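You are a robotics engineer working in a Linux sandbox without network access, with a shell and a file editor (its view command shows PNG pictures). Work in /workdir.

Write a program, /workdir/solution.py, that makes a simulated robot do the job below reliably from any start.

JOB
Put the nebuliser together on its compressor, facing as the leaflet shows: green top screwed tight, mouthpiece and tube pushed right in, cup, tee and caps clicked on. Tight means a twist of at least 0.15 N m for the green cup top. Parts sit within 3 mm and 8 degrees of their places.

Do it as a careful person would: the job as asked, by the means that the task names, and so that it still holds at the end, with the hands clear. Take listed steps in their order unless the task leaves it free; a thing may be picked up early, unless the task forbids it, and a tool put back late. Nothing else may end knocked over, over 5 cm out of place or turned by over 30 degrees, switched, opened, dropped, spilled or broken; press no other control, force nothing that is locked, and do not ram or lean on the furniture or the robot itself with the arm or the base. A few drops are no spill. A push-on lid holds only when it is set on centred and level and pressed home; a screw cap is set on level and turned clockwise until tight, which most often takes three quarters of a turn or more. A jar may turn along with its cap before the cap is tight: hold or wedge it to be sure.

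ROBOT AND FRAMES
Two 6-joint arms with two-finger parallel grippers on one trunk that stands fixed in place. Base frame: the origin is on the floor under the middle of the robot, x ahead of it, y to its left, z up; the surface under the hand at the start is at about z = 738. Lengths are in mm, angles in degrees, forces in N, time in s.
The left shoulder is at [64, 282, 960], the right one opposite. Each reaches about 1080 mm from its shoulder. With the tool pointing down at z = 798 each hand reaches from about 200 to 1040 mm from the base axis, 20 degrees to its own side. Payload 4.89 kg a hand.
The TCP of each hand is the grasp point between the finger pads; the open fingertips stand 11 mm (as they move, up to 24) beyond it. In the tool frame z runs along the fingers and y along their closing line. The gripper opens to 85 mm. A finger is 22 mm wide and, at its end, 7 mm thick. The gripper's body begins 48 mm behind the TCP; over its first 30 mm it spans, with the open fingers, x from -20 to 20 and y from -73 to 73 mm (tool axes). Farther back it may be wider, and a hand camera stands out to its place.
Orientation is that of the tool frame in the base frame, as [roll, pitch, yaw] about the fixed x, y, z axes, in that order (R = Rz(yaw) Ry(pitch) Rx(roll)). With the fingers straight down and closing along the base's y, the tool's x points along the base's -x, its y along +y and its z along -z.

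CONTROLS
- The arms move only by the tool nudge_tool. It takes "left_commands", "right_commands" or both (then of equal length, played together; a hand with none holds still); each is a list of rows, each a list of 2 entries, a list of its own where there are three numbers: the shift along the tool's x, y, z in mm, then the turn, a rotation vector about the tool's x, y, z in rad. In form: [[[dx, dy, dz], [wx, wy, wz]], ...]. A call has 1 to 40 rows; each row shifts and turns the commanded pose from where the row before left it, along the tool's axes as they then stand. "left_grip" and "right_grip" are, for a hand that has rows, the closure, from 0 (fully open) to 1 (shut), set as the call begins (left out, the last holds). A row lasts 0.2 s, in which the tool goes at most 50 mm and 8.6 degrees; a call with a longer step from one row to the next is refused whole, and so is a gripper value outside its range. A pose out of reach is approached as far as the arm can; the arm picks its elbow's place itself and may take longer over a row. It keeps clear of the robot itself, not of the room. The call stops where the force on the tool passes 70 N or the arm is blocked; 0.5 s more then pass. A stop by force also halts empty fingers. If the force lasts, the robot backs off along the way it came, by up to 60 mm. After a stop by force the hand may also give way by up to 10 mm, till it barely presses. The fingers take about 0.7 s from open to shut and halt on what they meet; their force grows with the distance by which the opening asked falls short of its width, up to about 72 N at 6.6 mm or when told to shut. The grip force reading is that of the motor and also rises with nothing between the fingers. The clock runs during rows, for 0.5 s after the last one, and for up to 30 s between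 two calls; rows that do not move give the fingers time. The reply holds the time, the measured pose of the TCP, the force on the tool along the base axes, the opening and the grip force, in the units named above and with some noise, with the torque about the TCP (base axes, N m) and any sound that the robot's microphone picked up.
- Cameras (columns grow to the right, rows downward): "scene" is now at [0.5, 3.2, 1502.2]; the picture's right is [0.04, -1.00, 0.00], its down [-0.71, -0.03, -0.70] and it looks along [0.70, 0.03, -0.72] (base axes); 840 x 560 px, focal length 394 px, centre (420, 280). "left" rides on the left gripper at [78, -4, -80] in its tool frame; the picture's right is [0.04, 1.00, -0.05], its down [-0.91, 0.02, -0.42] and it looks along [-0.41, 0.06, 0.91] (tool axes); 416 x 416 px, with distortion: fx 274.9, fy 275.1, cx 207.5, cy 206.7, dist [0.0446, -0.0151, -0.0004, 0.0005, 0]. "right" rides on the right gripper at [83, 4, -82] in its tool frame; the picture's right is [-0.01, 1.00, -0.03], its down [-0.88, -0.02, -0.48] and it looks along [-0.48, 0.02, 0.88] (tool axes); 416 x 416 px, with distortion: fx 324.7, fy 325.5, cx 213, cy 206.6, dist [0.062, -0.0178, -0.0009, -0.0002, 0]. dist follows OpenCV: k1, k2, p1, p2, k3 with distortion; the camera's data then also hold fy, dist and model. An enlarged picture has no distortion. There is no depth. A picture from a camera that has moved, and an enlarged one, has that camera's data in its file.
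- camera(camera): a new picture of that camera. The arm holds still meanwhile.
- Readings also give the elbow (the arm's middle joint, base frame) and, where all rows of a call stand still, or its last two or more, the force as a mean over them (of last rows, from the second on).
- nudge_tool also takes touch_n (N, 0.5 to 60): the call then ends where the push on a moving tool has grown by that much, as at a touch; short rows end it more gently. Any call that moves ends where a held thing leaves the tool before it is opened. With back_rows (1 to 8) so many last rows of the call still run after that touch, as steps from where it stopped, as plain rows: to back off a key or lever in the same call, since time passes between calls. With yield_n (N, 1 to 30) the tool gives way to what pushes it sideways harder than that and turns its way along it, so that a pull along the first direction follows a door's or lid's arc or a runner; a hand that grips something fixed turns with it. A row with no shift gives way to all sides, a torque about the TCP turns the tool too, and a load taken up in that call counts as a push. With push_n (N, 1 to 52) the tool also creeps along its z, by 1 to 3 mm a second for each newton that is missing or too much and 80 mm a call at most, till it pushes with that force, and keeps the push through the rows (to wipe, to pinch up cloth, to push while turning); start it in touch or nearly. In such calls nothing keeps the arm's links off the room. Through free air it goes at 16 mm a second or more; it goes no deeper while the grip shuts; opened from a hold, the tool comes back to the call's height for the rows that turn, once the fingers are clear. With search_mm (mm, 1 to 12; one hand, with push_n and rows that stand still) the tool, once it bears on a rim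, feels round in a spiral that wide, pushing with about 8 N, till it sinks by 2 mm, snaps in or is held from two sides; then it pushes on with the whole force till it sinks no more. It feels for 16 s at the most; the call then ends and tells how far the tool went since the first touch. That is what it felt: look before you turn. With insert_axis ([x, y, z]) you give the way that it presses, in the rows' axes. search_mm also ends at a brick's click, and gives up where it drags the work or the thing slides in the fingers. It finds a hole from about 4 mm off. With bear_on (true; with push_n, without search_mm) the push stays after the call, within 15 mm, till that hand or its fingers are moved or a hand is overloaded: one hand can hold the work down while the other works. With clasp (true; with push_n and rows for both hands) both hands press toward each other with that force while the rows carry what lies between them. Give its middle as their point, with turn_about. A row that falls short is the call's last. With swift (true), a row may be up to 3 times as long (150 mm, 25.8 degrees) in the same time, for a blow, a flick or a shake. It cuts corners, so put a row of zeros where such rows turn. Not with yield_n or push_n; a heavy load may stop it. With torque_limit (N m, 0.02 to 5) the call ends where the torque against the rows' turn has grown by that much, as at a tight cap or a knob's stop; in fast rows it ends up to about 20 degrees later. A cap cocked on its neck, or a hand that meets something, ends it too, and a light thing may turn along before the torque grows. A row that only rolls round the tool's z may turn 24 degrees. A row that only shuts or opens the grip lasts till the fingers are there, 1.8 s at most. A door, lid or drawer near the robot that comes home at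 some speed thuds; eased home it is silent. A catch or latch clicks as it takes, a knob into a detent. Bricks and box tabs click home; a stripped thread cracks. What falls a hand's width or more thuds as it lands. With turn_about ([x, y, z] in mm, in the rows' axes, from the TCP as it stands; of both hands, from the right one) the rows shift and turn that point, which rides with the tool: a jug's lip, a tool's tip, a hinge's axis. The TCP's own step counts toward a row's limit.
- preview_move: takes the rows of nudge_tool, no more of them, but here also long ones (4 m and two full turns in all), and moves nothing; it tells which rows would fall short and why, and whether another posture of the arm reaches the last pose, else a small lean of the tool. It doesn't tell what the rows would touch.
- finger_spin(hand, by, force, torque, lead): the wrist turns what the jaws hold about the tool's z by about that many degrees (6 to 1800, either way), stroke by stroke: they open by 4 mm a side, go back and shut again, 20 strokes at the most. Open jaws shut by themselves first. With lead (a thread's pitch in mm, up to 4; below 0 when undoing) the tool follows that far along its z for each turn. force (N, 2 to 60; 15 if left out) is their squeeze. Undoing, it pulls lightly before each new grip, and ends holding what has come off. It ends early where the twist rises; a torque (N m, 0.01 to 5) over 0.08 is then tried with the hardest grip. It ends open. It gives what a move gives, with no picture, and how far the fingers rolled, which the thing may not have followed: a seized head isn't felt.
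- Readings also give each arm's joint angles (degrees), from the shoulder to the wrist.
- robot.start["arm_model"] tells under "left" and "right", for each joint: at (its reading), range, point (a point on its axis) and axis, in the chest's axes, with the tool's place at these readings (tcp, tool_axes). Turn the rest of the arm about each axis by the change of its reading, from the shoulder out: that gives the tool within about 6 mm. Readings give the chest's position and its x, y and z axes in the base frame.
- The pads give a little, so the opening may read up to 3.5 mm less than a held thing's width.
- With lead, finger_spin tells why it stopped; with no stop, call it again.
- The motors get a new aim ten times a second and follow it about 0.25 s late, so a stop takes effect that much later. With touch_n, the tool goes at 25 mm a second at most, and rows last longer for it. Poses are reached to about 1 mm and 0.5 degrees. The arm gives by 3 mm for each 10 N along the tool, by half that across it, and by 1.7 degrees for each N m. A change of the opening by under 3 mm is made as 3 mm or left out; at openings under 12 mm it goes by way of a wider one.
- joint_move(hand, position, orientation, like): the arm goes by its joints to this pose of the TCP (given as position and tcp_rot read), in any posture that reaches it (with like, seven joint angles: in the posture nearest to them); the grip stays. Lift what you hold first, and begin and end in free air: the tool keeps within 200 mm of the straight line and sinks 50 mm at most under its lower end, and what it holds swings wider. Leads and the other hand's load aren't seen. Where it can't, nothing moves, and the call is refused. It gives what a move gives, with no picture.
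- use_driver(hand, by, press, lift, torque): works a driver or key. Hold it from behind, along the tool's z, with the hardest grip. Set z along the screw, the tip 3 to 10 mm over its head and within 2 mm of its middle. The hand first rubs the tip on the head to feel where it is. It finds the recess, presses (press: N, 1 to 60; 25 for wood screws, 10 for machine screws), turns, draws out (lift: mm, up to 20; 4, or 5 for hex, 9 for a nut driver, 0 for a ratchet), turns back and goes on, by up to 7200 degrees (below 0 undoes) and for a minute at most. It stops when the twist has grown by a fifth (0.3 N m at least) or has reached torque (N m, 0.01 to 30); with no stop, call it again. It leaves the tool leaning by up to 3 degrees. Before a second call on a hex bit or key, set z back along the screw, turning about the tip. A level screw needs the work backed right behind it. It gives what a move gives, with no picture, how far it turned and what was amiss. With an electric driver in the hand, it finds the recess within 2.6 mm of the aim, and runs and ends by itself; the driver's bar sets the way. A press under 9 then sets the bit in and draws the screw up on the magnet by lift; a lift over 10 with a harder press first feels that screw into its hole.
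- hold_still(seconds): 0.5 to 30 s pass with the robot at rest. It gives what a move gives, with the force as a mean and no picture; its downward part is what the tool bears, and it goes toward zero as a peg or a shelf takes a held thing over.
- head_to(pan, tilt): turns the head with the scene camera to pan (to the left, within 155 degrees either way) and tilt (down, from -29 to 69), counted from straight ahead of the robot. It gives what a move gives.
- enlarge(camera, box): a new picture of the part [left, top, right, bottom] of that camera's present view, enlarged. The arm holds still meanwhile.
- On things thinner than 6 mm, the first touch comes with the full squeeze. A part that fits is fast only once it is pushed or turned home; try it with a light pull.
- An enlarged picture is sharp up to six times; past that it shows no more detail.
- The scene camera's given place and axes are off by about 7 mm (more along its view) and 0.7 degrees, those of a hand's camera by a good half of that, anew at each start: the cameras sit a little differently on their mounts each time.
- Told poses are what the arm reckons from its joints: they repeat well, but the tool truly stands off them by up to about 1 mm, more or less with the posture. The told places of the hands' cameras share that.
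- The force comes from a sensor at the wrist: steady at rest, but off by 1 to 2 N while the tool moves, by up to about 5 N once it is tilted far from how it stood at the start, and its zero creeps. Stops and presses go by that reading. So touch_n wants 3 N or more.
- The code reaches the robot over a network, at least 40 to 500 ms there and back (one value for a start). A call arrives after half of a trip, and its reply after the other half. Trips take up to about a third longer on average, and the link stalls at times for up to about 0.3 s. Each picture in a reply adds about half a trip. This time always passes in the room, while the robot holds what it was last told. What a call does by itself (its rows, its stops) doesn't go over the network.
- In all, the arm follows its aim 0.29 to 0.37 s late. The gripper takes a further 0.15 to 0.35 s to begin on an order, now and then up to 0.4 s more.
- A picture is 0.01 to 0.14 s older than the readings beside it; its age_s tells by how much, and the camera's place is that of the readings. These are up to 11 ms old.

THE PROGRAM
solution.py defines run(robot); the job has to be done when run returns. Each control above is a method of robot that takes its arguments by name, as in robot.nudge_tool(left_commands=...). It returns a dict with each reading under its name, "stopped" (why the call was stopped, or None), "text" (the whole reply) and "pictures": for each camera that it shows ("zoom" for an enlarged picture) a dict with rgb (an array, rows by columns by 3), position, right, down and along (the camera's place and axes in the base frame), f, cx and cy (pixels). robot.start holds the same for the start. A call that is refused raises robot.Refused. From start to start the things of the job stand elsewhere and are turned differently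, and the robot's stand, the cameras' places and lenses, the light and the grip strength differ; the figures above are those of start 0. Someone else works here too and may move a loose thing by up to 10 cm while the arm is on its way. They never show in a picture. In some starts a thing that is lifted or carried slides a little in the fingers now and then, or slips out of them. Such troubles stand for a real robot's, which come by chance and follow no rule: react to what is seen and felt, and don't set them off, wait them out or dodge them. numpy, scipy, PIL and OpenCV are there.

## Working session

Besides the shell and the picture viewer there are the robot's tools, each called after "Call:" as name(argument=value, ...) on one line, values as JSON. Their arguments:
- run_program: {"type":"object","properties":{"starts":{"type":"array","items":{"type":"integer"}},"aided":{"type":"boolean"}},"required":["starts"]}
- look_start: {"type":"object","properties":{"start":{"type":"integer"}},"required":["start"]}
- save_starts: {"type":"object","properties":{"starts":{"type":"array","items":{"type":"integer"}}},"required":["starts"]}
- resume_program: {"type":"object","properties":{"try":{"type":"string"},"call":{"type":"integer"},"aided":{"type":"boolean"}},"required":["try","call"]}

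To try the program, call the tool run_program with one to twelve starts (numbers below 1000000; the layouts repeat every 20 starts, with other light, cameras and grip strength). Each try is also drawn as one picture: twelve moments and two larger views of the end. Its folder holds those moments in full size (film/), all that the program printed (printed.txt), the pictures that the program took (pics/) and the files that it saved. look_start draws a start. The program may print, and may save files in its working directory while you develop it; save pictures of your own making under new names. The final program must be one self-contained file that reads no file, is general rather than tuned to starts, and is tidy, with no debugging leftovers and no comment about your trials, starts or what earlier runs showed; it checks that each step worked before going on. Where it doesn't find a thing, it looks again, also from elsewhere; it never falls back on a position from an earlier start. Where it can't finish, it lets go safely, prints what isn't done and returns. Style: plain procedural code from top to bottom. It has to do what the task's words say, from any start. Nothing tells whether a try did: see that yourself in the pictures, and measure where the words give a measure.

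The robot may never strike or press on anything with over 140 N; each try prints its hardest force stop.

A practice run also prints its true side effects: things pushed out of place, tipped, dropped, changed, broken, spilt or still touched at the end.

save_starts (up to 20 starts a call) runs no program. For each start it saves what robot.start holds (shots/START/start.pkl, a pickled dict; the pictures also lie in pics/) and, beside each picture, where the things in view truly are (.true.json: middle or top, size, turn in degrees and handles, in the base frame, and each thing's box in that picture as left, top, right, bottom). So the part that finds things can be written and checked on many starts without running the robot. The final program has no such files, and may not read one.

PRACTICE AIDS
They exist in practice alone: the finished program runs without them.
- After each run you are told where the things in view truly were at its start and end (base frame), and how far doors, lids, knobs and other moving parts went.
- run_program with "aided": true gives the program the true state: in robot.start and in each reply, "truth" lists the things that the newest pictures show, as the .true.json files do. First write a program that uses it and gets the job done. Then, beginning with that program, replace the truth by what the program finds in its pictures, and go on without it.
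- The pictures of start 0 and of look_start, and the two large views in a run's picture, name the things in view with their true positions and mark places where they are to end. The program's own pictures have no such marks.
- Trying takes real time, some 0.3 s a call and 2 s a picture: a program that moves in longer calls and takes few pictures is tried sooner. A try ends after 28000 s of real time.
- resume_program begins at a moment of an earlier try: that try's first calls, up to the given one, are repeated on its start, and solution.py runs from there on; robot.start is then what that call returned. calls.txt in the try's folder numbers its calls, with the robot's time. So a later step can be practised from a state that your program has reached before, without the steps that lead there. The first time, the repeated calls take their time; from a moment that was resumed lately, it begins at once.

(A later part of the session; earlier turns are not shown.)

```bash
cd /workdir && cat dev/p2_fit.py dev/p3_find.py
```

```text
# ---------------------------------------------------------------- pictures, and fitting shapes to their edges

def lathe(section, axes=np.eye(3), at=(0, 0, 0), flat=([0], [1])):
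    """A solid turned from a section, with a map of which (radius, height) lie inside it."""
    section = np.array(section, float)
    filled = cv2.fillPoly(np.zeros((150, 800), np.uint8), [np.round((section + [35, 0]) * 5).astype(np.int32)], 1)
    return {'section': np.vstack([section, section[:1]]), 'axes': axes, 'at': np.array(at, float), 'flat': flat,
            'inside': cv2.erode(filled, np.ones((3, 3))) > 0}


def surface(body, t, a):
    """Points of a turned solid, t corners along its section and at the angle a round it."""
    z, r = (np.interp(t % (len(column) - 1), np.arange(len(column)), column) + 0 * a for column in body['section'].T)
    return np.stack([r * np.cos(a), r * np.sin(a) * np.interp(z, *body['flat']), z], -1) @ body['axes'].T + body['at']


def surface_frame(body, t, a):
    """Points, directions round and along the section, and normals."""
    X = surface(body, t, a)
    around, along = unit(surface(body, t, a + 1e-3) - X), unit(surface(body, t + 1e-3, a) - X)
    return X, around, along, unit(np.cross(around, along))


def local_seat(name):
    """Where a part belongs in the compressor's frame, at scale 1."""
    place = UP * SEATS[name][0] + (SOCKET_AT if name in ('filter', 'cover') else 0)
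    if name in SIDEWAYS:
        return place + EX * SIDEWAYS[name] * 13.6, tool_axes(EX * SIDEWAYS[name], UP)
    return place, np.eye(3)


def frame_lines(middle, half, step):
    """Points and directions along the sides of a level rectangle."""
    return [[middle + along * t + across * half * side, along] for along, across in ((EX, EY), (EY, EX))
            for side in (1, -1) for t in np.arange(0.8 - along @ half, along @ half - 0.5, step)]


def bodies_of(name):
    if name == 'compressor':
        return [lathe(SPIGOT), lathe(SOCKET, at=SOCKET_AT)] + [
            dict(body, at=P + R @ body['at'], axes=R @ body['axes'])
            for part in job['done'] for P, R in [local_seat(part)] for body in bodies_of(part)]
    if name == 'rack':
        peg = [(3, 0), (3, 3), (RACK_HEIGHT, 3), (RACK_HEIGHT, 0)]
        return [lathe(peg, at=(x, y, 0), flat=([0], [0.6])) for x, y in RACK_PEGS]
    if name == 'tee':
        return [lathe(SECTIONS[name]), lathe(TEE_PEG), lathe(TEE_PIPE, np.eye(3)[:, [1, 2, 0]], UP * TEE_PIPE_HEIGHT)]
    return [lathe(SECTIONS[name], flat=BILL) if name == 'mouthpiece' else lathe(SECTIONS[name])]


def make_shape(name):
    """A thing's solids, with their rims and sides and its straight edges sampled; the compressor's has what is on it."""
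    bodies = bodies_of(name)
    lines = [point for middle, half in FRAMES.get(name, []) for point in frame_lines(np.array(middle), np.array(half), 2)]
    rims, sides = [], []
    for body in bodies:
        section = body['section']
        for i, (z, r) in enumerate(section[:-1]):
            a = np.linspace(0, 2 * np.pi, int(5 * r), endpoint=False)
            rims.append(np.stack([*surface_frame(body, i, a)[:2], surface_frame(body, i - 0.02, a)[3],
                                  surface_frame(body, i + 0.02, a)[3]], 1))
            n = int(abs(section[i + 1, 0] - z) / 1.25)
            if n > 1 and r > 0:
                X, _, along, normal = surface_frame(body, i + (np.arange(n)[:, None] + 0.5) / n,
                                                    np.linspace(0, 2 * np.pi, 49))
                sides.append(np.stack([X, along, normal], 2))
    return {'bodies': bodies, 'rims': np.vstack(rims), 'sides': np.vstack(sides),
            'lines': np.array(lines, float).reshape(-1, 2, 3)}


def in_sight(shape, X, eye):
    """Which points the shape's solids leave in sight from eye."""
    way = 0.6 + np.arange(0, 2 if len(shape['bodies']) > 3 else 1, 1 / 35) ** 1.5 * 60
    rays = X[:, None] + unit(eye - X)[:, None] * way[:, None]
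    seen = np.ones(len(X), bool)
    for body in shape['bodies']:
        q = (rays[seen] - body['at']) @ body['axes']
        r = np.hypot(q[..., 0], q[..., 1] / np.interp(q[..., 2], *body['flat']))
        seen[seen.copy()] = ~body['inside'][np.minimum(r * 5 + 0.5, 149).astype(int),
                                     np.clip(q[..., 2] * 5 + 175.5, 0, 799).astype(int)].any(1)
    return seen


def outline(shape, eye):
    """The edge points seen from eye, their directions and weights, in the shape's own frame."""
    X, T, before, after = shape['rims'].transpose(1, 0, 2)
    front = [((eye - X) * normal).sum(1) > 0 for normal in (before, after)]
    weight = np.where(front[0] != front[1], 1, 0.35 * (front[0] & ((before * after).sum(1) < 0.85)))
    sides = shape['sides']
    facing = ((eye - sides[:, :, 0]) * sides[:, :, 2]).sum(2)
    i, j = np.nonzero(facing[:, 1:] * facing[:, :-1] < 0)
    share = (facing[i, j] / (facing[i, j] - facing[i, j + 1]))[:, None, None]
    more = np.vstack([(sides[i, j] * (1 - share) + sides[i, j + 1] * share)[:, :2], shape['lines']])
    X, T = np.vstack([X[weight > 0], more[:, 0]]), np.vstack([T[weight > 0], more[:, 1]])
    weight = np.r_[weight[weight > 0], np.ones(len(more))]
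    seen = in_sight(shape, X, eye)
    return X[seen], T[seen], weight[seen]


def camera_pose(shot):
    """Where the camera stood, with its mounting error taken out."""
    error = job['camera error'][shot['camera']]
    return compose(shot['told'], (error[:3], rotation(error[3:])))


def project(shot, points):
    C, A = camera_pose(shot)
    q = (points - C) @ A
    return q[..., :2] / np.maximum(q[..., 2:], 1) * shot['f'] + [shot['cx'] - 0.5, shot['cy'] - 0.5]


def on_level(shot, pixels, height):
    """Where the rays of these pixels meet a level plane."""
    C, A = camera_pose(shot)
    q = (np.asarray(pixels, float) - [shot['cx'] - 0.5, shot['cy'] - 0.5]) / shot['f']
    rays = q @ A[:, :2].T + A[:, 2]
    return C + rays * ((height - C[2]) / rays[..., 2:])


def hidden(shot, points):
    """Which points the robot's own hands cover in a picture."""
    C = camera_pose(shot)[0]
    to_balls, rays = shot['balls'][:, :3] - C, unit(points - C)
    depth = rays @ to_balls.T
    return ((depth > 0) & (depth < norm(points - C)[..., None] + shot['balls'][:, 3])
            & (norm(to_balls) ** 2 - depth ** 2 < (shot['balls'][:, 3] + 0.3) ** 2) & (norm(to_balls) > 60)).any(-1)


def as_shot(camera, picture):
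    told = np.array(picture['position']), np.array([picture[k] for k in ('right', 'down', 'along')]).T
    return {'camera': camera, 'told': told, 'f': picture['f'], 'cx': picture['cx'], 'cy': picture['cy'],
            'rgb': picture['rgb'], 'log': cv2.GaussianBlur(np.log(picture['rgb'].astype(np.float32) + 20), (0, 0), 1.0),
            'balls': np.vstack([hand_balls(tool_pose(hand), reading(hand, 'finger_gap')) for hand in HANDS])}


def close_up(hand, point, width):
    """An enlarged picture from a hand's camera, about width mm wide at point."""
    lens = dict(job['lens'][hand], told=compose(tool_pose(hand), job['mount'][hand]))
    side = lens['rgb'].shape[0]
    half = min(lens['f'] * width / 2 / norm(point - lens['told'][0]), side / 2 - 1)
    u, v = np.clip(project(lens, point), half, side - half)
    box = [float(edge) for edge in (u - half, v - half, u + half, v + half)]
    return as_shot(hand, call('enlarge', camera=hand, box=box)['pictures']['zoom'])


def sample(image, pixels):
    pixels = pixels.astype(np.float32)
    return cv2.remap(image, pixels[..., 0], pixels[..., 1], cv2.INTER_LINEAR, borderMode=cv2.BORDER_REPLICATE)


def nearest_edges(shot, pixels, normals, spread):
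    """For each pixel, the way along its normal to the edges near it, and how sure that is."""
    step = max(0.5, spread / 6)
    along = np.arange(-18, 19) * step
    grid = pixels[:, None] + normals[:, None] * along[:, None]
    reach = normals[:, None] * max(0.6 * step, 0.9)
    rise = norm(sample(shot['log'], grid + reach) - sample(shot['log'], grid - reach))
    a, b, c = rise[:, :-2], rise[:, 1:-1], rise[:, 2:]
    offset = along[1:-1] + step * np.clip(0.5 * (a - c) / (a - 2 * b + c - 1e-9), -0.5, 0.5)
    weight = ((b > a) & (b >= c) & (b > 0.04)) * b ** 2 / (b ** 2 + 0.12 ** 2) * np.exp(-0.5 * (offset / spread) ** 2)
    total = weight.sum(1)
    return (weight * offset).sum(1) / (total + 1e-9), total / (total + 0.15)


def edge_terms(name, pose, shot, spread):
    """Edge points of a thing, which way and how far (mm) the picture wants each moved, sureness and weight."""
    P, R = pose
    C, A = camera_pose(shot)
    X, T, weight = outline(job['shapes'][name], (C - P) @ R / job['scale'])
    X, T = X @ R.T * job['scale'] + P, T @ R.T
    pixels = project(shot, X)
    weight = weight * ((pixels > 3) & (pixels < np.array(shot['rgb'].shape[1::-1]) - 4)).all(1) * ~hidden(shot, X)
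    if name in SEATS and P[2] > job['table'] + 60:
        Q, B = job['poses']['compressor']
        weight = weight * in_sight(job['shapes']['compressor'], (X - Q) @ B / job['scale'], (C - Q) @ B / job['scale'])
    across = np.cross(X - C, T)
    across /= norm(across @ A[:, :2])[:, None] + 1e-9
    per_mm = shot['f'] / np.maximum((X - C) @ A[:, 2], 1)
    offset, sure = nearest_edges(shot, pixels, across @ A[:, :2], max(spread * np.median(per_mm), 0.8))
    return X, across, offset / per_mm, sure, weight


def fit(name, pose, shots, spreads=(3, 2, 1.5, 1, 0.7, 0.5, 0.35), firm=np.full(6, 0.01), axes=np.eye(3)):
    """Move a pose till the thing's edges lie on the pictures'; also gives the share of them that was found.

    firm tells how hard the given pose is kept, along and about the columns of axes.
    """
    P, R = pose
    hub = UP * size_of(name)[0] / 2 if name in SECTIONS else np.zeros(3)
    frame = np.kron(np.eye(2), axes)
    keep = frame @ np.diag(np.asarray(firm) * [1, 1, 1, 400, 400, 400]) @ frame.T
    for spread in spreads:
        X, across, offset, sure, weight = map(np.concatenate, zip(*[edge_terms(name, (P, R), shot, spread)
                                                                    for shot in shots]))
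        centre = P + R @ hub
        J = np.c_[across, np.cross(X - centre, across)]
        back = np.r_[pose[0] + pose[1] @ hub - centre, rotvec(pose[1] @ R.T)]
        damping = np.diag([0.5, 0.5, 0.5, 100, 100, 100])
        move = np.linalg.solve(J.T @ (J * (sure * weight)[:, None]) + keep + damping,
                               J.T @ (sure * weight * offset) * 1.2 + keep @ back)
        R = rotation(move[3:]) @ R
        P = centre + move[:3] - R @ hub
    return (P, R), (sure * weight).sum() / (weight.sum() + 5)


def viewpoint(hand, point, yaw, lean, distance):
    """The tool pose from which the hand's camera has point in its middle."""
    R = pointing_down(yaw, lean)
    place, axes = job['mount'][hand]
    return point - R @ (axes[:, 2] * distance + place), R


def heading_to(hand, point):
    d = point - job['arm'][hand]['base']
    return np.degrees(np.arctan2(d[1], d[0]))


def look_from(hand, point, width, yaw, lean, distance):
    """A close-up of point from the nearest clear place to the one asked for; yaw counts from the arm's heading."""
    for more, less, other in ((0, 1, 0), (40, 1, 0), (0, 0.6, 10), (80, 0.6, 10), (0, 0.3, 20), (60, -0.6, 20),
                              (140, 0.3, 10), (0, 0, 35), (100, 0, 35), (200, 0, 25)):
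        pose = viewpoint(hand, point, heading_to(hand, point) + yaw * less, min(lean + other, 35), distance + more)
        if clearance(hand, pose, loaded=True) > 20 and route(hand, pose):
            travel(hand, pose)
            stay(hand, 1)
            return close_up(hand, point, width)
    raise Setback(f'the {hand} camera gets no view')


def calibrate(shots, spreads):
    """Fit the compressor's place, the kit's scale and the hand cameras' mounting errors to pictures of its top."""
    keep = np.r_[np.zeros(5), [1, 1, 1, 1e5, 1e5, 1e5] * 2]
    for spread in spreads:
        P, R = job['poses']['compressor']
        errors = np.r_[np.zeros(5), job['camera error']['left'], job['camera error']['right']]
        H, g, found = np.diag(keep + 1e-3), -keep * errors, []
        for shot in shots:
            X, across, offset, sure, weight = edge_terms('compressor', (P, R), shot, spread)
            C, A = camera_pose(shot)
            J = np.zeros((len(X), 17))
            J[:, :5] = np.c_[across, np.cross(X - P, across)[:, 2], ((X - P) * across).sum(1)]
            first = 5 + 6 * HANDS.index(shot['camera'])
            J[:, first:first + 6] = -np.c_[across @ A, np.cross(X - C, across) @ A]
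            H += J.T @ (J * (sure * weight)[:, None])
            g += J.T @ (sure * weight * offset)
            found.append((sure * weight).sum() / (weight.sum() + 5))
        move = np.linalg.solve(H, g)
        job['poses']['compressor'] = P + move[:3], rotation(UP * move[3]) @ R
        job['scale'] *= 1 + move[4]
        job['camera error']['left'] = job['camera error']['left'] + move[5:11]
        job['camera error']['right'] = job['camera error']['right'] + move[11:]
    return min(found)


# ---------------------------------------------------------------- finding things

def overview():
    """One sharp picture of the whole table, joined from enlarged ones, with both arms drawn back."""
    for hand in HANDS:
        rest(hand)
    whole = call('camera', camera='scene')['pictures']['scene']
    left, top, width, height, zoom = 105, 165, 210, 140, 4
    rows = []
    for v in (top, top + height):
        tiles = []
        for u in (left, left + width, left + 2 * width):
            tile = call('enlarge', camera='scene', box=[u, v, u + width, v + height])['pictures']['zoom']['rgb']
            tiles.append(tile * np.float32(whole['rgb'][v:v + height, u:u + width].mean() / tile.mean()))
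        rows.append(np.hstack(tiles))
    rgb = np.vstack(rows)
    return as_shot('scene', dict(whole, rgb=rgb * (85 / np.median(rgb)), f=whole['f'] * zoom,
                                 cx=(whole['cx'] - left) * zoom, cy=(whole['cy'] - top) * zoom))


def covered(shot, solids):
    """The pixels that the hands and these blocks cover."""
    C, A = camera_pose(shot)
    mask = np.zeros(shot['rgb'].shape[:2], np.uint8)
    hands = [block(ball[:3], A, [0, 0, 0], ball[3] + 8) for ball in shot['balls'] if (ball[:3] - C) @ A[:, 2] > 45]
    corners = np.array([(x, y, z) for x in (-1, 1) for y in (-1, 1) for z in (-1, 1)])
    ring = np.array([turn(UP, a) @ EX for a in range(0, 360, 30)])
    for middle, axes, half, radius in hands + solids:
        points = middle + (corners[:, None] * half + ring * radius).reshape(-1, 3) @ axes.T
        cv2.fillConvexPoly(mask, cv2.convexHull(np.clip(project(shot, points), -9000, 9000).astype(np.int32)), 1)
    return mask


def on_table(points):
    """How far inside the table's edges points lie."""
    return -block_distance(job['table top'], points)


def colour_at(shot, pixels):
    return sample(shot['log'], pixels) @ np.array([[1 / 3, 1, 0], [1 / 3, -1, -1], [1 / 3, 0, 1]], np.float32)


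def plan_view(shot, height, solids=()):
    """A picture as seen from straight above on a level: each cell's colour against the table's, and if it is seen."""
    pixels = project(shot, GRID + UP * (job['table'] + height))
    inside = ((pixels > 1) & (pixels < np.array(shot['rgb'].shape[1::-1]) - 2)).all(-1)
    seen = inside & (sample(covered(shot, list(solids)), pixels) == 0)
    colour = colour_at(shot, pixels)
    if shot['camera'] not in job['table colour']:
        job['table colour'][shot['camera']] = np.median(colour[seen & (on_table(GRID) > 0)], axis=0)
    return colour - job['table colour'][shot['camera']], seen


def likeness(colour, name):
    wanted = np.array(COLOURS[name])
    tint = 0.025 + 0.3 * norm(wanted[1:])
    return np.exp(-0.5 * (((colour - wanted) / [0.3, tint, tint]) ** 2).sum(-1))


def place_pattern(cells, patches, yaws, height):
    """The level pose in which patches (weight, x, y, half x, half y, rounding) gather most from cells, and how well."""
    reach = int(max(np.hypot(abs(x) + a, abs(y) + b) + r for _, x, y, a, b, r in patches) / CELL) + 1
    steps = np.arange(-reach, reach + 1) * CELL
    around = np.stack(np.meshgrid(steps, steps, 0, indexing='ij'), -1)[:, :, 0]
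    pattern = sum(weight * (block_distance(block((x, y, 0), np.eye(3), (a, b, 1), r), around) < 0)
                  for weight, x, y, a, b, r in patches).astype(np.float32)
    results = []
    for yaw in yaws:
        turned = cv2.warpAffine(pattern, cv2.getRotationMatrix2D((reach, reach), float(yaw), 1), pattern.shape)
        sums = cv2.filter2D(cells.astype(np.float32), -1, turned, borderType=cv2.BORDER_CONSTANT)
        place = GRID.reshape(-1, 3)[sums.argmax()] + UP * (job['table'] + height)
        results.append(((place, turn(UP, yaw)), sums.max() / np.abs(pattern).sum()))
    return max(results, key=lambda result: result[1])


def marked(shot, height, name, solids=()):
    """A plan view with 1 where it has this colour, -1 where not and 0 where nothing is seen."""
    colour, seen = plan_view(shot, height, solids)
    return np.where(likeness(colour, name) > 0.3, 1, -1) * seen


def contrast(shot, channel, enough):
    """A plan view from -1 to 1 of where a cell has less or more of a colour than the cells round it."""
    colour, seen = plan_view(shot, 0)
    near, wide = (ndimage.gaussian_filter(colour[..., channel], blur / CELL) for blur in (3, 14))
    return np.clip((near - wide) / enough, -1, 1) * seen


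def find_leaflet(shot):
    """The leaflet, from its bright foot on the table."""
    (P, R), match = place_pattern(contrast(shot, 0, 0.06) * (on_table(GRID) > 40),
                                  [(1, 6, 0, 6, 205, 0), (-1, -10, 0, 10, 205, 0)], range(-20, 21), 0)
    if match > 0.5:
        R = R @ turn(EY, 35)
        job['room']['leaflet'] = block(P + R @ [2, 0, 158], R, [4, 210, 162])


def find_room(shot):
    """The table, which is bluer than all round it, the walls beside it, the potted plant and the leaflet."""
    patches = [(sign, 0, 612 - 12 * sign, 400, 11, 0) for sign in (1, -1)]
    patches += [(sign / 3, 0, 20 * sign - 625, 400, 19, 0) for sign in (1, -1)]
    patches += [(sign, 12 * sign - 428, 0, 11, 550, 0) for sign in (1, -1)]
    (P, R), _ = place_pattern(contrast(shot, 2, 0.008), patches, range(-15, 16), 0)
    job['table top'] = block(P, R, [425, 612, 2000])
    job['room']['table'] = block(P - UP * 50, R, [1500, 1500, 50])
    job['room']['side wall'] = block(P + R @ [0, 712, 0], R, [1500, 100, 900])
    job['room']['back wall'] = block(P + R @ [525, 0, 0], R, [100, 1500, 900])
    colour, seen = plan_view(shot, 30)
    (P, R), match = place_pattern((colour[..., 1] > 0.22) & seen & (on_table(GRID) > 0), [(1, 0, 0, 0, 0, 45)], [0], 30)
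    if match > 0.35:
        job['room']['plant'] = block(P + UP * 90, R, [0, 0, 120], 62)
    find_leaflet(shot)


def standing_about():
    return [job['room'][name] for name in ('leaflet', 'plant') if name in job['room']]


def spot_compressor(shot):
    """The compressor's pose from the dark marks on its white top."""
    s = job['scale']
    x, y = CASE_MIDDLE[:2] * s
    patches = [(1.5, x, y, 82 * s, 53 * s, 8), (-0.5, x, y, 98 * s, 69 * s, 8), (-3, 0, 0, 0, 0, 18 * s),
               (-6, *SOCKET_AT[:2] * s, 0, 0, 13 * s), (-1, -15 * s, 49 * s, 29 * s, 13 * s, 0)]
    height = 2 * CASE_HALF[2] * s
    (P, R), match = place_pattern(marked(shot, height + 5, 'paper', standing_about()), patches,
                                  range(0, 360, 3), height)
    if match < 0.3:
        raise Setback('the compressor is not seen')
    return P, R


def find_compressor(scene):
    """Measure the compressor with both hands' cameras, which also gives the table's height and sets all cameras true."""
    job['poses']['compressor'] = spot_compressor(scene)
    shots = []
    for hand in HANDS:
        point = compose(job['poses']['compressor'], (np.array([25, 25, 0]), np.eye(3)))[0]
        job['poses']['compressor'] = spot_compressor(look_from(hand, point, 420, 0, -20, 380))
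        shots.append(close_up(hand, point, 210))
        point = compose(job['poses']['compressor'], (np.array([25, 25, 0]), np.eye(3)))[0]
        shots += [look_from(hand, point, 190, *view) for view in ((-80, -10, 170), (0, 30, 190), (80, 15, 330))]
        rest(hand)
    if calibrate(shots, [7] * 5 + [5] * 4 + [3] * 4 + [2, 2, 1.5, 1.5, 1, 1, 0.7, 0.5, 0.4, 0.4]) < 0.5:
        raise Setback('the compressor is not measured well')
    job['table'] = job['poses']['compressor'][0][2] - 2 * CASE_HALF[2] * job['scale']
    C, A = camera_pose(scene)
    job['camera error']['scene'][3:] += rotvec(swing(spot_compressor(scene)[0] - C,
                                                     job['poses']['compressor'][0] - C)) @ A


def edge_maps(shot, point, half):
    """How strong the edges are in eight directions round a point, at a pixel a mm."""
    per_mm = shot['f'] / norm(point - camera_pose(shot)[0])
    steps = np.arange(-half, half + 1) * per_mm
    pixels = project(shot, point) + np.stack(np.meshgrid(steps, steps), -1)
    down, right = np.gradient(sample(cv2.GaussianBlur(shot['log'], (0, 0), 0.4 * per_mm), pixels), axis=(0, 1))
    rise = np.array([norm(right * np.cos(a) + down * np.sin(a)) for a in np.arange(8) * np.pi / 8])
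    rise = np.maximum(rise - 1.5 * np.roll(rise, 4, 0), 0)
    return ndimage.gaussian_filter(rise / (rise + 0.06), (0, 0.8, 0.8)), pixels[0, 0], per_mm


def points_of(name, pose):
    return job['shapes'][name]['rims'][:, 0] @ pose[1].T * job['scale'] + pose[0]


def set_on(name, R, point):
    """The pose of a part that rests with its middle over point."""
    P = point - middle_of(name, (0, R))
    return P + UP * (point[2] - points_of(name, (P, R))[:, 2].min()), R


def resting_turns(name):
    for tip in RESTING[name]:
        every = {'tube': 5, 'mouthpiece': 8}.get(name, 12)
        yaws = range(0, 360, every) if tip % 180 else range(0, 180, every) if name in ('tee', 'cover') else [0]
        yield from (turn(UP, yaw) @ turn(EX, tip) for yaw in yaws)


def colour_share(name, pose, shots):
    middle = middle_of(name, pose)
    points = middle + (points_of(name, pose) - middle) * 0.75
    return np.mean([likeness(colour_at(shot, project(shot, points)[None]) - job['table colour'][shot['camera']], name)
                    for shot in shots])


def recognise(name, shots, point, reach):
    """The pose of a part that rests within reach of point, and the share of its edges that the pictures show."""
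    maps = [edge_maps(shot, point, int(reach + size_of(name)[0] + 25)) for shot in shots]
    steps = np.arange(-reach, reach + 1, 1.5)
    offsets = np.stack(np.meshgrid(steps, steps, (0, 4)[:len(shots)]), -1).reshape(-1, 3)
    guesses = []
    for R in resting_turns(name):
        P, score = set_on(name, R, point)[0], 0
        for shot, (strength, corner, per_mm) in zip(shots, maps):
            X, T, weight = (a[::2] for a in outline(job['shapes'][name], (camera_pose(shot)[0] - P) @ R / job['scale']))
            X = X @ R.T * job['scale'] + P
            along = project(shot, X + T @ R.T) - project(shot, X)
            direction = np.round(np.arctan2(along[:, 0], -along[:, 1]) * 8 / np.pi).astype(int) % 8
            stride = [1, strength.shape[2]]
            cells = np.round((project(shot, X) - corner) / per_mm).astype(int) @ stride + direction * strength[0].size
            moves = np.round((project(shot, point + offsets) - project(shot, point)) / per_mm).astype(int) @ stride
            score = score + strength.take(moves[:, None] + cells, mode='clip') @ weight / (weight.sum() + 10)
        guesses.append((score.max(), (P + offsets[score.argmax()], R)))
    fits = [fit(name, pose, shots, firm=np.full(6, 0.01) if len(shots) > 1 else LEVEL)
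            for _, pose in sorted(guesses, key=lambda guess: -guess[0])[:3 * len(shots)]]
    pose, share = max(fits, key=lambda result: result[1])
    return pose, share * min(colour_share(name, pose, shots) / 0.25, 1)


def candidates(name, shot):
    """The places on the table where a picture has edges and the part's colour, the likeliest first."""
    length, radius = size_of(name)
    known = [(middle, axes, half + 3, r) for thing, pose in job['poses'].items() if thing not in (name, 'rack')
             for middle, axes, half, r in blocks_of(thing, pose)]
    colour, seen = plan_view(shot, 14, known + standing_about())
    seen &= on_table(GRID) > 15
    edges = np.minimum(norm(np.concatenate(np.gradient(colour, axis=(0, 1)), -1)) / 0.1, 1) ** 2 * seen
    blur = 0.3 * np.sqrt(2 * radius * length) / CELL
    score = (ndimage.gaussian_filter(likeness(colour, name) * seen, blur)
             * np.minimum(ndimage.gaussian_filter(edges, blur), 0.5))
    for _ in range(6):
        point = GRID.reshape(-1, 3)[score.argmax()]
        if score.max() < 0.03:
            break
        score[norm(GRID - point) < length / 2 + 15] = 0
        yield point + UP * job['table']


def nearer_hand(point):
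    return 'left' if point[1] > 0 else 'right'


def two_views(hand, point, width, lean=0):
    rest(OTHER[hand])
    return [look_from(hand, point, width, yaw, lean, 190) for yaw in (-50, 45)]


def foot_of(name, pose):
    return np.r_[middle_of(name, pose)[:2], points_of(name, pose)[:, 2].min()]


def straightened(name, pose):
    """A nearly upright pose made quite so."""
    axis = pose[1][:, 2]
    if abs(axis[2]) < 0.996:
        return pose
    R = swing(axis, UP * np.sign(axis[2])) @ pose[1]
    return middle_of(name, pose) - middle_of(name, (0, R)), R


def examine(name, point, reach):
    """Look closely for a part near point, and note its pose if it is there."""
    length, radius = size_of(name)
    shots = two_views(nearer_hand(point), point + UP * 15, np.hypot(length, 2 * radius) + 2 * reach + 15)
    pose, share = recognise(name, shots, point, reach)
    if share > 0.5:
        job['poses'][name] = straightened(name, pose)
    return share > 0.5


def locate(name, shot):
    sightings = sorted((recognise(name, [shot], point, 12 + size_of(name)[0] / 4) for point in candidates(name, shot)),
                       key=lambda sighting: -sighting[1])
    return any(share > 0.25 and examine(name, foot_of(name, pose), 18) for pose, share in sightings[:3])


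def wide_view(point):
    hand = nearer_hand(point)
    rest(OTHER[hand])
    return look_from(hand, np.r_[point[:2], job['table']], 480, 0, -15, 400)


def find_rack(scene):
    a, b = RACK_HALF[:2] * job['scale']
    patches = [(2, 0, 0, a, b, 0), (-1, 0, 0, a + 10, b + 10, 0)]
    (P, R), match = place_pattern(marked(scene, 3, 'rack') * (on_table(GRID) > 30), patches, range(0, 180, 2), 0)
    if match < 0.25:
        return
    shots = two_views(nearer_hand(P), P, 220)
    guesses = [(P + UP * lift, R @ turn(UP, yaw)) for yaw, lift in ((0, 0), (180, 0), (0, RACK_HEIGHT - 3))]
    spreads = (12, 12, 8, 8, 5, 5, 3, 2, 1, 0.7, 0.5)
    (P, R), _ = max((fit('rack', pose, shots, spreads, LEVEL) for pose in guesses), key=lambda result: result[1])
    job['poses']['rack'] = (P + UP * 3, R @ turn(EX, 180)) if P[2] > job['table'] + 5 else (P, R)


def lookouts():
    """Places to look down on for what the head doesn't see: round the compressor, then all over the table."""
    middle, (P, R) = blocks_of('compressor', job['poses']['compressor'])[0][0], job['table top'][:2]
    return ([middle + turn(UP, a) @ EX * 130 for a in (0, 90, -90)]
            + [P + R @ [x, y, 0] for x in (120, -180) for y in (0, 330, -330)])


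def take_stock(scene):
    """Find each loose part, or make sure that it still lies where it did."""
    missing = []
    for name in (name for name in COLOURS if name in SEATS and name not in job['done']):
        if name in job['poses']:
            point = foot_of(name, job['poses'][name])
            if started(name) or recognise(name, [scene], point, 20)[1] > 0.55 or examine(name, point, 18):
                continue
            del job['poses'][name]
        if not locate(name, scene):
            missing.append(name)
    for point in lookouts():
        if missing:
            with suppress(Setback):
                shot = wide_view(point)
                missing = [name for name in missing if not locate(name, shot)]
    for name in missing:
        examine(name, compose(job['poses']['compressor'], (CASE_MIDDLE * [1, 1, 0], np.eye(3)))[0], 85)


def follow_compressor(hand):
    """Measure the compressor anew from where the hand is, and move what sits on it along."""
    old = job['poses']['compressor']
    shot = close_up(hand, old[0] + old[1] @ [25, 20, 25], 210)
    shot['balls'] = np.vstack([shot['balls'], load_balls(hand, tool_pose(hand))])
    new, share = max((fit('compressor', old, [shot], coarse + (1, 0.7, 0.5, 0.4), LEVEL)
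                      for coarse in ((), (6, 6, 5, 4, 3, 2, 1.5))), key=lambda result: result[1])
    job['measured'] = share > 0.33
    if not job['measured']:
        raise Setback('the compressor is not where it was')
    for name in ['compressor'] + [name for name in SEATS if started(name)]:
        job['poses'][name] = compose(new, compose(inverse(old), job['poses'][name]))


def seat_of(name):
    P, R = local_seat(name)
    return compose(job['poses']['compressor'], (P * job['scale'], R))


def started(name):
    """Whether a part sits on its seat, at least part of the way."""
    if name not in job['poses']:
        return False
    P, R = compose(inverse(seat_of(name)), job['poses'][name])
    return norm(P[:2]) < 4 and -12 < P[2] < SEATS[name][1] - 2 and angle(R[:, 2], UP) < 9
```

```bash
cd /workdir && cat dev/p4_hand.py
```

```text
# ---------------------------------------------------------------- choosing a grip

def lean_of(R):
    return angle(R[:, 2], -UP)


def strain(hand, pose):
    """How awkward a pose is for an arm."""
    away = (pose[0] - job['arm'][hand]['base']) * [1, 1, 0]
    return 0.2 * lean_of(pose[1]) + 0.015 * angle(pose[1][:, 1], np.cross(UP, away)) + 0.01 * norm(away)


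def grips(name):
    """Ways to close the fingers on a part as it lies: the tool's axes, the width and the points to cover."""
    P, R = job['poses'][name]
    for closing, width, a, b in HOLDS[name]:
        stretch = P + np.linspace(a, b, 25) @ R.T * job['scale']
        across = unit(np.cross(R[:, 2], UP + EX * 0.01)) if closing is None else R @ closing
        for y, roll, lean in product((across, -across), range(-90, 90, 15) if closing is None else [0],
                                     (0, 12, -12, 24, -24, 36, -36, 44, -44, 52, -52, 60, -60)):
            T = turn(R[:, 2], roll) @ turn(y, lean) @ tool_axes(y * y[2] - UP, y)
            if lean_of(T) < 62 and abs(T[2, 1]) < 0.55:
                yield T, width * job['scale'], stretch


def bites(T, width, stretch, floors):
    """Places for the fingertips that stay above the floors (normal, level), with their merit, the best first."""
    length, along, z = norm(stretch[-1] - stretch[0]), unit(stretch[-1] - stretch[0]), T[:, 2]
    middle = stretch.mean(0)
    stations = np.arange(-(length // 6) - 1, length // 6 + 2) * 3
    tips = (middle + stations[:, None, None] * along + np.array([[7.5], [5], [2.5]]) * z).reshape(-1, 3)
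    for up, level in floors:
        lacking = level + 1.8 + 11 * abs(T[:, 0] @ up) + (width / 2 + 12) * abs(T[:, 1] @ up) - tips @ up
        tips -= z * np.maximum(lacking, 0)[:, None] / max(-z @ up, 0.1)
    q = (stretch - tips[:, None]) @ T
    inset = np.minimum(14 - np.abs(q[..., 0]), np.minimum(-q[..., 2], 37 + q[..., 2]))
    hold = np.clip(inset / 6, 0, 1).mean(1) * length
    merits = 10 * np.log(np.clip(hold, 0.1, min(0.7 * length, 22))) - 0.1 * norm(tips - middle)
    distinct = {tuple(np.round(tips[i])): (merits[i], tips[i]) for i in np.argsort(-merits) if hold[i] > 1.2}
    return list(distinct.values())


def room_for(hand, name, pose, gap, but=()):
    """The clearance of the hand at a part and on its ways in and out, as far as it matters."""
    room = 8
    for there in (pose, backed(pose, 20), backed(pose, 50), shifted(pose, UP * 25), shifted(pose, UP * 60)):
        room = min(room, clearance(hand, there, gap, (name, 'table') + but))
        if room < 1:
            break
    return room


def plan(name, goals, seating):
    """The best way (hand, grasp, width, goal) to take a part to one of the poses that goals(tool axes) gives."""
    pose = job['poses'][name]
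    points, options = points_of(name, pose), []
    most_lean = 62 if not seating else 2 if name == 'top' else 26
    under = tuple(part for part in job['done'] if seating and name not in SIDEWAYS and
                  norm((seat_of(part)[0] - seat_of(name)[0])[:2]) < 5)
    for T, width, stretch in grips(name):
        ends = [(goal, (goal[0], goal[1] @ pose[1].T @ T)) for goal in goals(T)]
        ends = [(goal, tool) for goal, tool in ends if lean_of(tool[1]) < most_lean]
        if not ends:
            continue
        up = pose[1] @ ends[0][0][1][2]
        floors = [(UP, points[:, 2].min())]
        if not seating or name not in SIDEWAYS:
            floors.append((up, (points @ up).min() + seating * SUNK.get(name, 0) * job['scale']))
        places = bites(T, width, stretch, floors)[:30 if name in SIDEWAYS else 2]
        for hand in HANDS:
            easiest = sorted(ends, key=lambda end: strain(hand, end[1]))[:12]
            cost = strain(hand, (pose[0], T)) + strain(hand, easiest[0][1])
            options += [(merit - cost, hand, backed((tip, T), tip_reach(width)), width, easiest) for merit, tip in places]
    best, best_merit = None, -np.inf
    for merit, hand, grasp, width, ends in sorted(options, key=lambda option: -option[0]):
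        if merit <= best_merit:
            break
        room = room_for(hand, name, grasp, width + 10)
        merit -= 1.5 * (8 - room)
        for goal, _ in ends if room >= 1 and merit > best_merit else []:
            if room_for(hand, name, compose(goal, compose(inverse(pose), grasp)), width + 10, under) >= 1:
                best, best_merit = (hand, grasp, width, goal), merit
                break
    return best


def free_spot(name, near):
    """A roomy place on the table that both hands reach well."""
    spots = GRID[::10, ::10].reshape(-1, 3) + UP * job['table']
    room = np.minimum(room_left(spots + UP * 10, obstacles((name, 'table'))), 130) + np.minimum(on_table(spots), 170)
    return spots[np.argmax(room - 0.3 * norm(spots[:, :2] - [540, np.clip(near[1], -150, 150)]))]


def laid_down(name, R, T, tip, spot):
    """Poses on spot for a part now turned R in a tool turned T, with its axis tip degrees from upright."""
    heading = unit((R[:, 2] - 0.01 * T[:, 2]) * [1, 1, 0] + EX * 1e-6)
    R = swing(R[:, 2], UP * np.cos(np.radians(tip)) + heading * np.sin(np.radians(tip))) @ R
    P = set_on(name, R, spot)[0] - spot
    return [compose((spot, turn(UP, yaw)), (P, R)) for yaw in range(0, 360, 30)]


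def resting_tip(name, R):
    tip = min(RESTING[name], key=lambda tip: abs(tip - angle(R[:, 2], UP)))
    return {'mouthpiece': 101, 'tube': 90}.get(name, tip)


def plan_seating(name):
    P, R = seat_of(name)
    seats = [(P, R @ turn(UP, a)) for a in range(0, 360, 180 if name in FACING else 15)]
    return plan(name, lambda T: seats, True)


def plan_transfer(name):
    """A way to put a part on a free spot, nearer to the attitude of its seat if that can be done."""
    P, R = job['poses'][name]
    spot, tip = free_spot(name, P), resting_tip(name, R)
    for new_tip in [tip] if name in SIDEWAYS else [90 if tip > 110 else 0, tip]:
        way = plan(name, lambda T: laid_down(name, R, T, new_tip, spot), False)
        if way:
            return way
    raise Setback(f'no hand can get at the {name}')


# ---------------------------------------------------------------- handling

def see_again(hand, name, pose, firm, spreads=(1.5, 1, 0.7, 0.5, 0.35)):
    """Fit a part in one close-up from where the hand is."""
    length, radius = size_of(name)
    stay(hand, 1)
    shot = close_up(hand, middle_of(name, pose), np.hypot(length, 2 * radius) + 30)
    return fit(name, pose, [shot], spreads, firm, np.eye(3) if firm is LEVEL else tool_pose(hand)[1])


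def close_on(hand, name, grasp, width):
    """Feel the way in from just behind a grasp, and close the fingers there."""
    tare(hand)
    glide(hand, backed(grasp, 2), 5, touch_n=5)
    if norm(felt(hand)) < 5 and norm(tool_pose(hand)[0] - grasp[0]) < 6:
        settle(hand, grasp)
        set_gap(hand, width - (6.5 if name in SIDEWAYS else 5.5))
        if -4 < reading(hand, 'finger_gap') - width < 2.5:
            return
        set_gap(hand, width + 10)
    glide(hand, backed(grasp, 50))
    raise Setback(f'the fingers got no hold of the {name}')


def take(name, hand, grasp, width):
    """Take hold of a part, and measure how it sits in the fingers."""
    rest(OTHER[hand])
    set_gap(hand, width + 10)
    travel(hand, backed(grasp, 50))
    pose = job['poses'].pop(name)
    seen, share = see_again(hand, name, pose, LEVEL)
    if share < 0.4:
        raise Setback(f'the {name} is not where it was')
    close_on(hand, name, shifted(grasp, middle_of(name, seen) - middle_of(name, pose)), width)
    seen, share = see_again(hand, name, seen, LEVEL if abs(pose[1][2, 2]) > 0.996 else PINCHED)
    job['held'][hand] = name, compose(inverse(tool_pose(hand)), seen)


def has_slid(hand):
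    """Whether the held part has shifted in the fingers; if so, its place in them is taken anew."""
    name, in_hand = job['held'][hand]
    stay(hand, 1)
    pose = compose(tool_pose(hand), in_hand)
    seen, share = see_again(hand, name, pose, PINCHED)
    if share > 0.38 and norm(seen[0] - pose[0]) < 1 and angle(seen[1][:, 2], pose[1][:, 2]) < 3:
        return False
    seen, share = see_again(hand, name, pose, [0.1, 30, 0.3, 30, 0.3, 30], (4, 4, 3, 3, 2, 2, 1.5, 1, 0.7, 0.5, 0.35))
    job['held'][hand] = name, compose(inverse(tool_pose(hand)), seen)
    return True


def tool_for(hand, goal):
    return compose(goal, inverse(job['held'][hand][1]))


def let_go(hand):
    ease(hand)
    if job['held'][hand]:
        name, in_hand = job['held'][hand]
        job['poses'][name], job['held'][hand] = compose(tool_pose(hand), in_hand), None
    set_gap(hand, reading(hand, 'finger_gap') + 11)
    glide(hand, backed(job['aim'][hand], 50), 12)


def set_down(hand, goal):
    """Set the held part on the table by touch, and see how it has come to rest."""
    name = job['held'][hand][0]
    travel(hand, shifted(tool_for(hand, goal), UP * 30))
    has_slid(hand)
    glide(hand, shifted(tool_for(hand, goal), UP * 6))
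    tare(hand)
    advance(hand, tool_for(hand, goal), -UP, 2.5, 5)
    let_go(hand)
    if not examine(name, foot_of(name, goal), 15):
        del job['poses'][name]
        raise Setback(f'the {name} did not stay where it was put')


def put_aside(hand):
    name, in_hand = job['held'][hand]
    P, R = compose(tool_pose(hand), in_hand)
    goals = laid_down(name, R, tool_pose(hand)[1], resting_tip(name, R), free_spot(name, P))
    set_down(hand, max(goals, key=lambda goal: 5 * room_for(hand, name, tool_for(hand, goal), None)
                       - strain(hand, tool_for(hand, goal))))


def bring(name, fussy):
    """Get a part into a hand, over the table if it has to be turned, and hold it just before its seat."""
    for _ in range(5):
        for hand in HANDS:
            rest(hand)
        way = plan_seating(name)
        hand, grasp, width, goal = way or plan_transfer(name)
        take(name, hand, grasp, width)
        shift(hand, UP * 40, 10)
        if way:
            break
        set_down(hand, goal)
    else:
        raise Setback(f'the {name} could not be turned the right way')
    facing = seat_of(name)[1].T @ goal[1]
    before = UP * (SEATS[name][1] * job['scale'] + 4), facing
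    out = goal[1][:, 2] * (15 if name in SIDEWAYS else 50)
    travel(hand, shifted(tool_for(hand, compose(seat_of(name), before)), out))
    if has_slid(hand) and fussy:
        raise Setback(f'the {name} slid in the fingers')
    if name not in SIDEWAYS:
        follow_compressor(hand)
    settle(hand, tool_for(hand, compose(seat_of(name), before)))
    tare(hand)
    return hand


def way_home(hand):
    """The tool's pose with the held part slid right home, and the direction of that."""
    name, in_hand = job['held'][hand]
    way = -seat_of(name)[1][:, 2]
    return shifted(tool_pose(hand), way * ((seat_of(name)[0] - compose(tool_pose(hand), in_hand)[0]) @ way)), way


def slide_on(hand):
    """Slide the held part onto its seat with a light push, feeling round if it lands on a rim."""
    name = job['held'][hand][0]
    start, (home, way), left_over = job['aim'][hand], way_home(hand), SEATS[name][2]
    most = 15 if name in SIDEWAYS else 7
    short = advance(hand, home, way, most, 5)
    if short > left_over:
        ease(hand)
        stay(hand, 5, push_n=most + 2, search_mm=5, insert_axis=(way @ home[1]).tolist())
        short = advance(hand, home, way, 2 * most, 5)
    if short > left_over or short < -5 and name not in SIDEWAYS:
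        ease(hand)
        glide(hand, shifted(start, -way * 15), 4)
        raise Setback(f'the {name} did not slide onto its seat')


def press(name):
    """Press a part home with the fingertips, till it clicks if it is of that kind."""
    gap = 28 * job['scale'] if name == 'cup' else 2
    height = size_of(name)[0] + tip_reach(gap)
    short = max(job['poses'][name][0][2] - seat_of(name)[0][2], 0)
    poses = [(hand, (seat_of(name)[0] + UP * height, pointing_down(yaw))) for hand in HANDS for yaw in range(-90, 91, 30)]
    hand, home = max(poses, key=lambda option: min(clearance(*option, gap, tuple(job['poses'])), 10) - strain(*option)
                     - 0.05 * norm(option[1][0] - job['aim'][option[0]][0]))
    rest(OTHER[hand])
    travel(hand, backed(home, short + 30))
    set_gap(hand, gap)
    settle(hand, backed(home, short + 2))
    tare(hand)
    advance(hand, home, -UP, 56 if name in CLICKING else 10, 6)
    ease(hand)
    shift(hand, UP * 40)


def twist(hand):
    return (reading(hand, 'wrist_torque') - job['tare'][hand][1])[2]


def roll(hand, degrees, step, **options):
    P, R = job['aim'][hand]
    angles = np.linspace(0, degrees, int(abs(degrees) / step) + 1)[1:]
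    return send(hand, [(P, R @ turn(UP, a)) for a in angles] + [(P, R @ turn(UP, degrees))] * 2, **options)


def screw(hand):
    """Turn the held top clockwise, stroke by stroke, till it is down and tight."""
    width = reading(hand, 'finger_gap')
    for _ in range(36):
        if -SIDE[hand] * reading(hand, 'joint angles')[6] > 90:
            ease(hand)
            set_gap(hand, width + 12)
            roll(hand, -180, 20)
            set_gap(hand, width - 6)
        if not roll(hand, 30, 2.5, push_n=7, torque_limit=0.2)['stopped'] and twist(hand) < 0.15:
            continue
        hardest = twist(hand)
        for _ in range(10):
            if hardest < TIGHT:
                roll(hand, 1, 1)
                hardest = max(hardest, twist(hand))
        if hardest > 0.22:
            if way_home(hand)[0][0][2] > tool_pose(hand)[0][2] - 2:
                return
            roll(hand, -60, 6)
    let_go(hand)
    raise Setback('the top did not get tight')


def brace(hand, pushing):
    """Hold the cup from the side, clear of the pushing hand, so that the compressor can't slide or tip."""
    width = HOLDS['cup'][0][1] * job['scale']
    point = job['poses']['compressor'][0] + UP * 29.5 * job['scale']
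    other = arm_balls(pushing, way_home(pushing)[0], 40)
    grasps = [backed((point, pointing_down(yaw, lean)), tip_reach(width) - 8)
              for yaw in range(0, 360, 15) for lean in (68, 80)]
    grasps = [grasp for grasp in grasps if room_for(hand, 'cup', grasp, width + 10, ('top',)) > 3]
    grasps.sort(key=lambda grasp: strain(hand, grasp) - 0.3 * min(ball_gap(arm_balls(hand, grasp, width), other), 40))
    set_gap(hand, width + 10)
    for grasp in grasps:
        if route(hand, backed(grasp, 50)):
            travel(hand, backed(grasp, 50))
            close_on(hand, 'cup', grasp, width)
            return True
    return False


def push_in(hand, again):
    """Push the held part right into the tee while the other hand holds against it."""
    braced = brace(OTHER[hand], hand)
    try:
        if not again:
            slide_on(hand)
        advance(hand, *way_home(hand), 36 if again else 24, 10)
        ease(hand)
    finally:
        if braced:
            let_go(OTHER[hand])
            rest(OTHER[hand])


def inspect(name):
    """See that a part sits in its place."""
    length, radius = size_of(name)
    point = middle_of(name, seat_of(name))
    hand = min(HANDS, key=lambda hand: norm(job['aim'][hand][0] - point))
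    shots = two_views(hand, point, np.hypot(length, 2 * radius) + 40, 10)
    follow_compressor(hand)
    pose, share = max((fit(name, shifted(job['poses'][name], by), shots) for by in
                       (0, seat_of(name)[0] - job['poses'][name][0])), key=lambda result: result[1])
    if share < 0.4:
        del job['poses'][name]
        raise Setback(f'the {name} is not seen on its seat')
    job['poses'][name] = straightened(name, pose)
    P, R = compose(inverse(seat_of(name)), pose)
    if P[2] > 1.3 or norm(middle_of(name, pose) - middle_of(name, seat_of(name))) > 2.5 or angle(R[:, 2], UP) > 6:
        raise Setback(f'the {name} is not right home')
```

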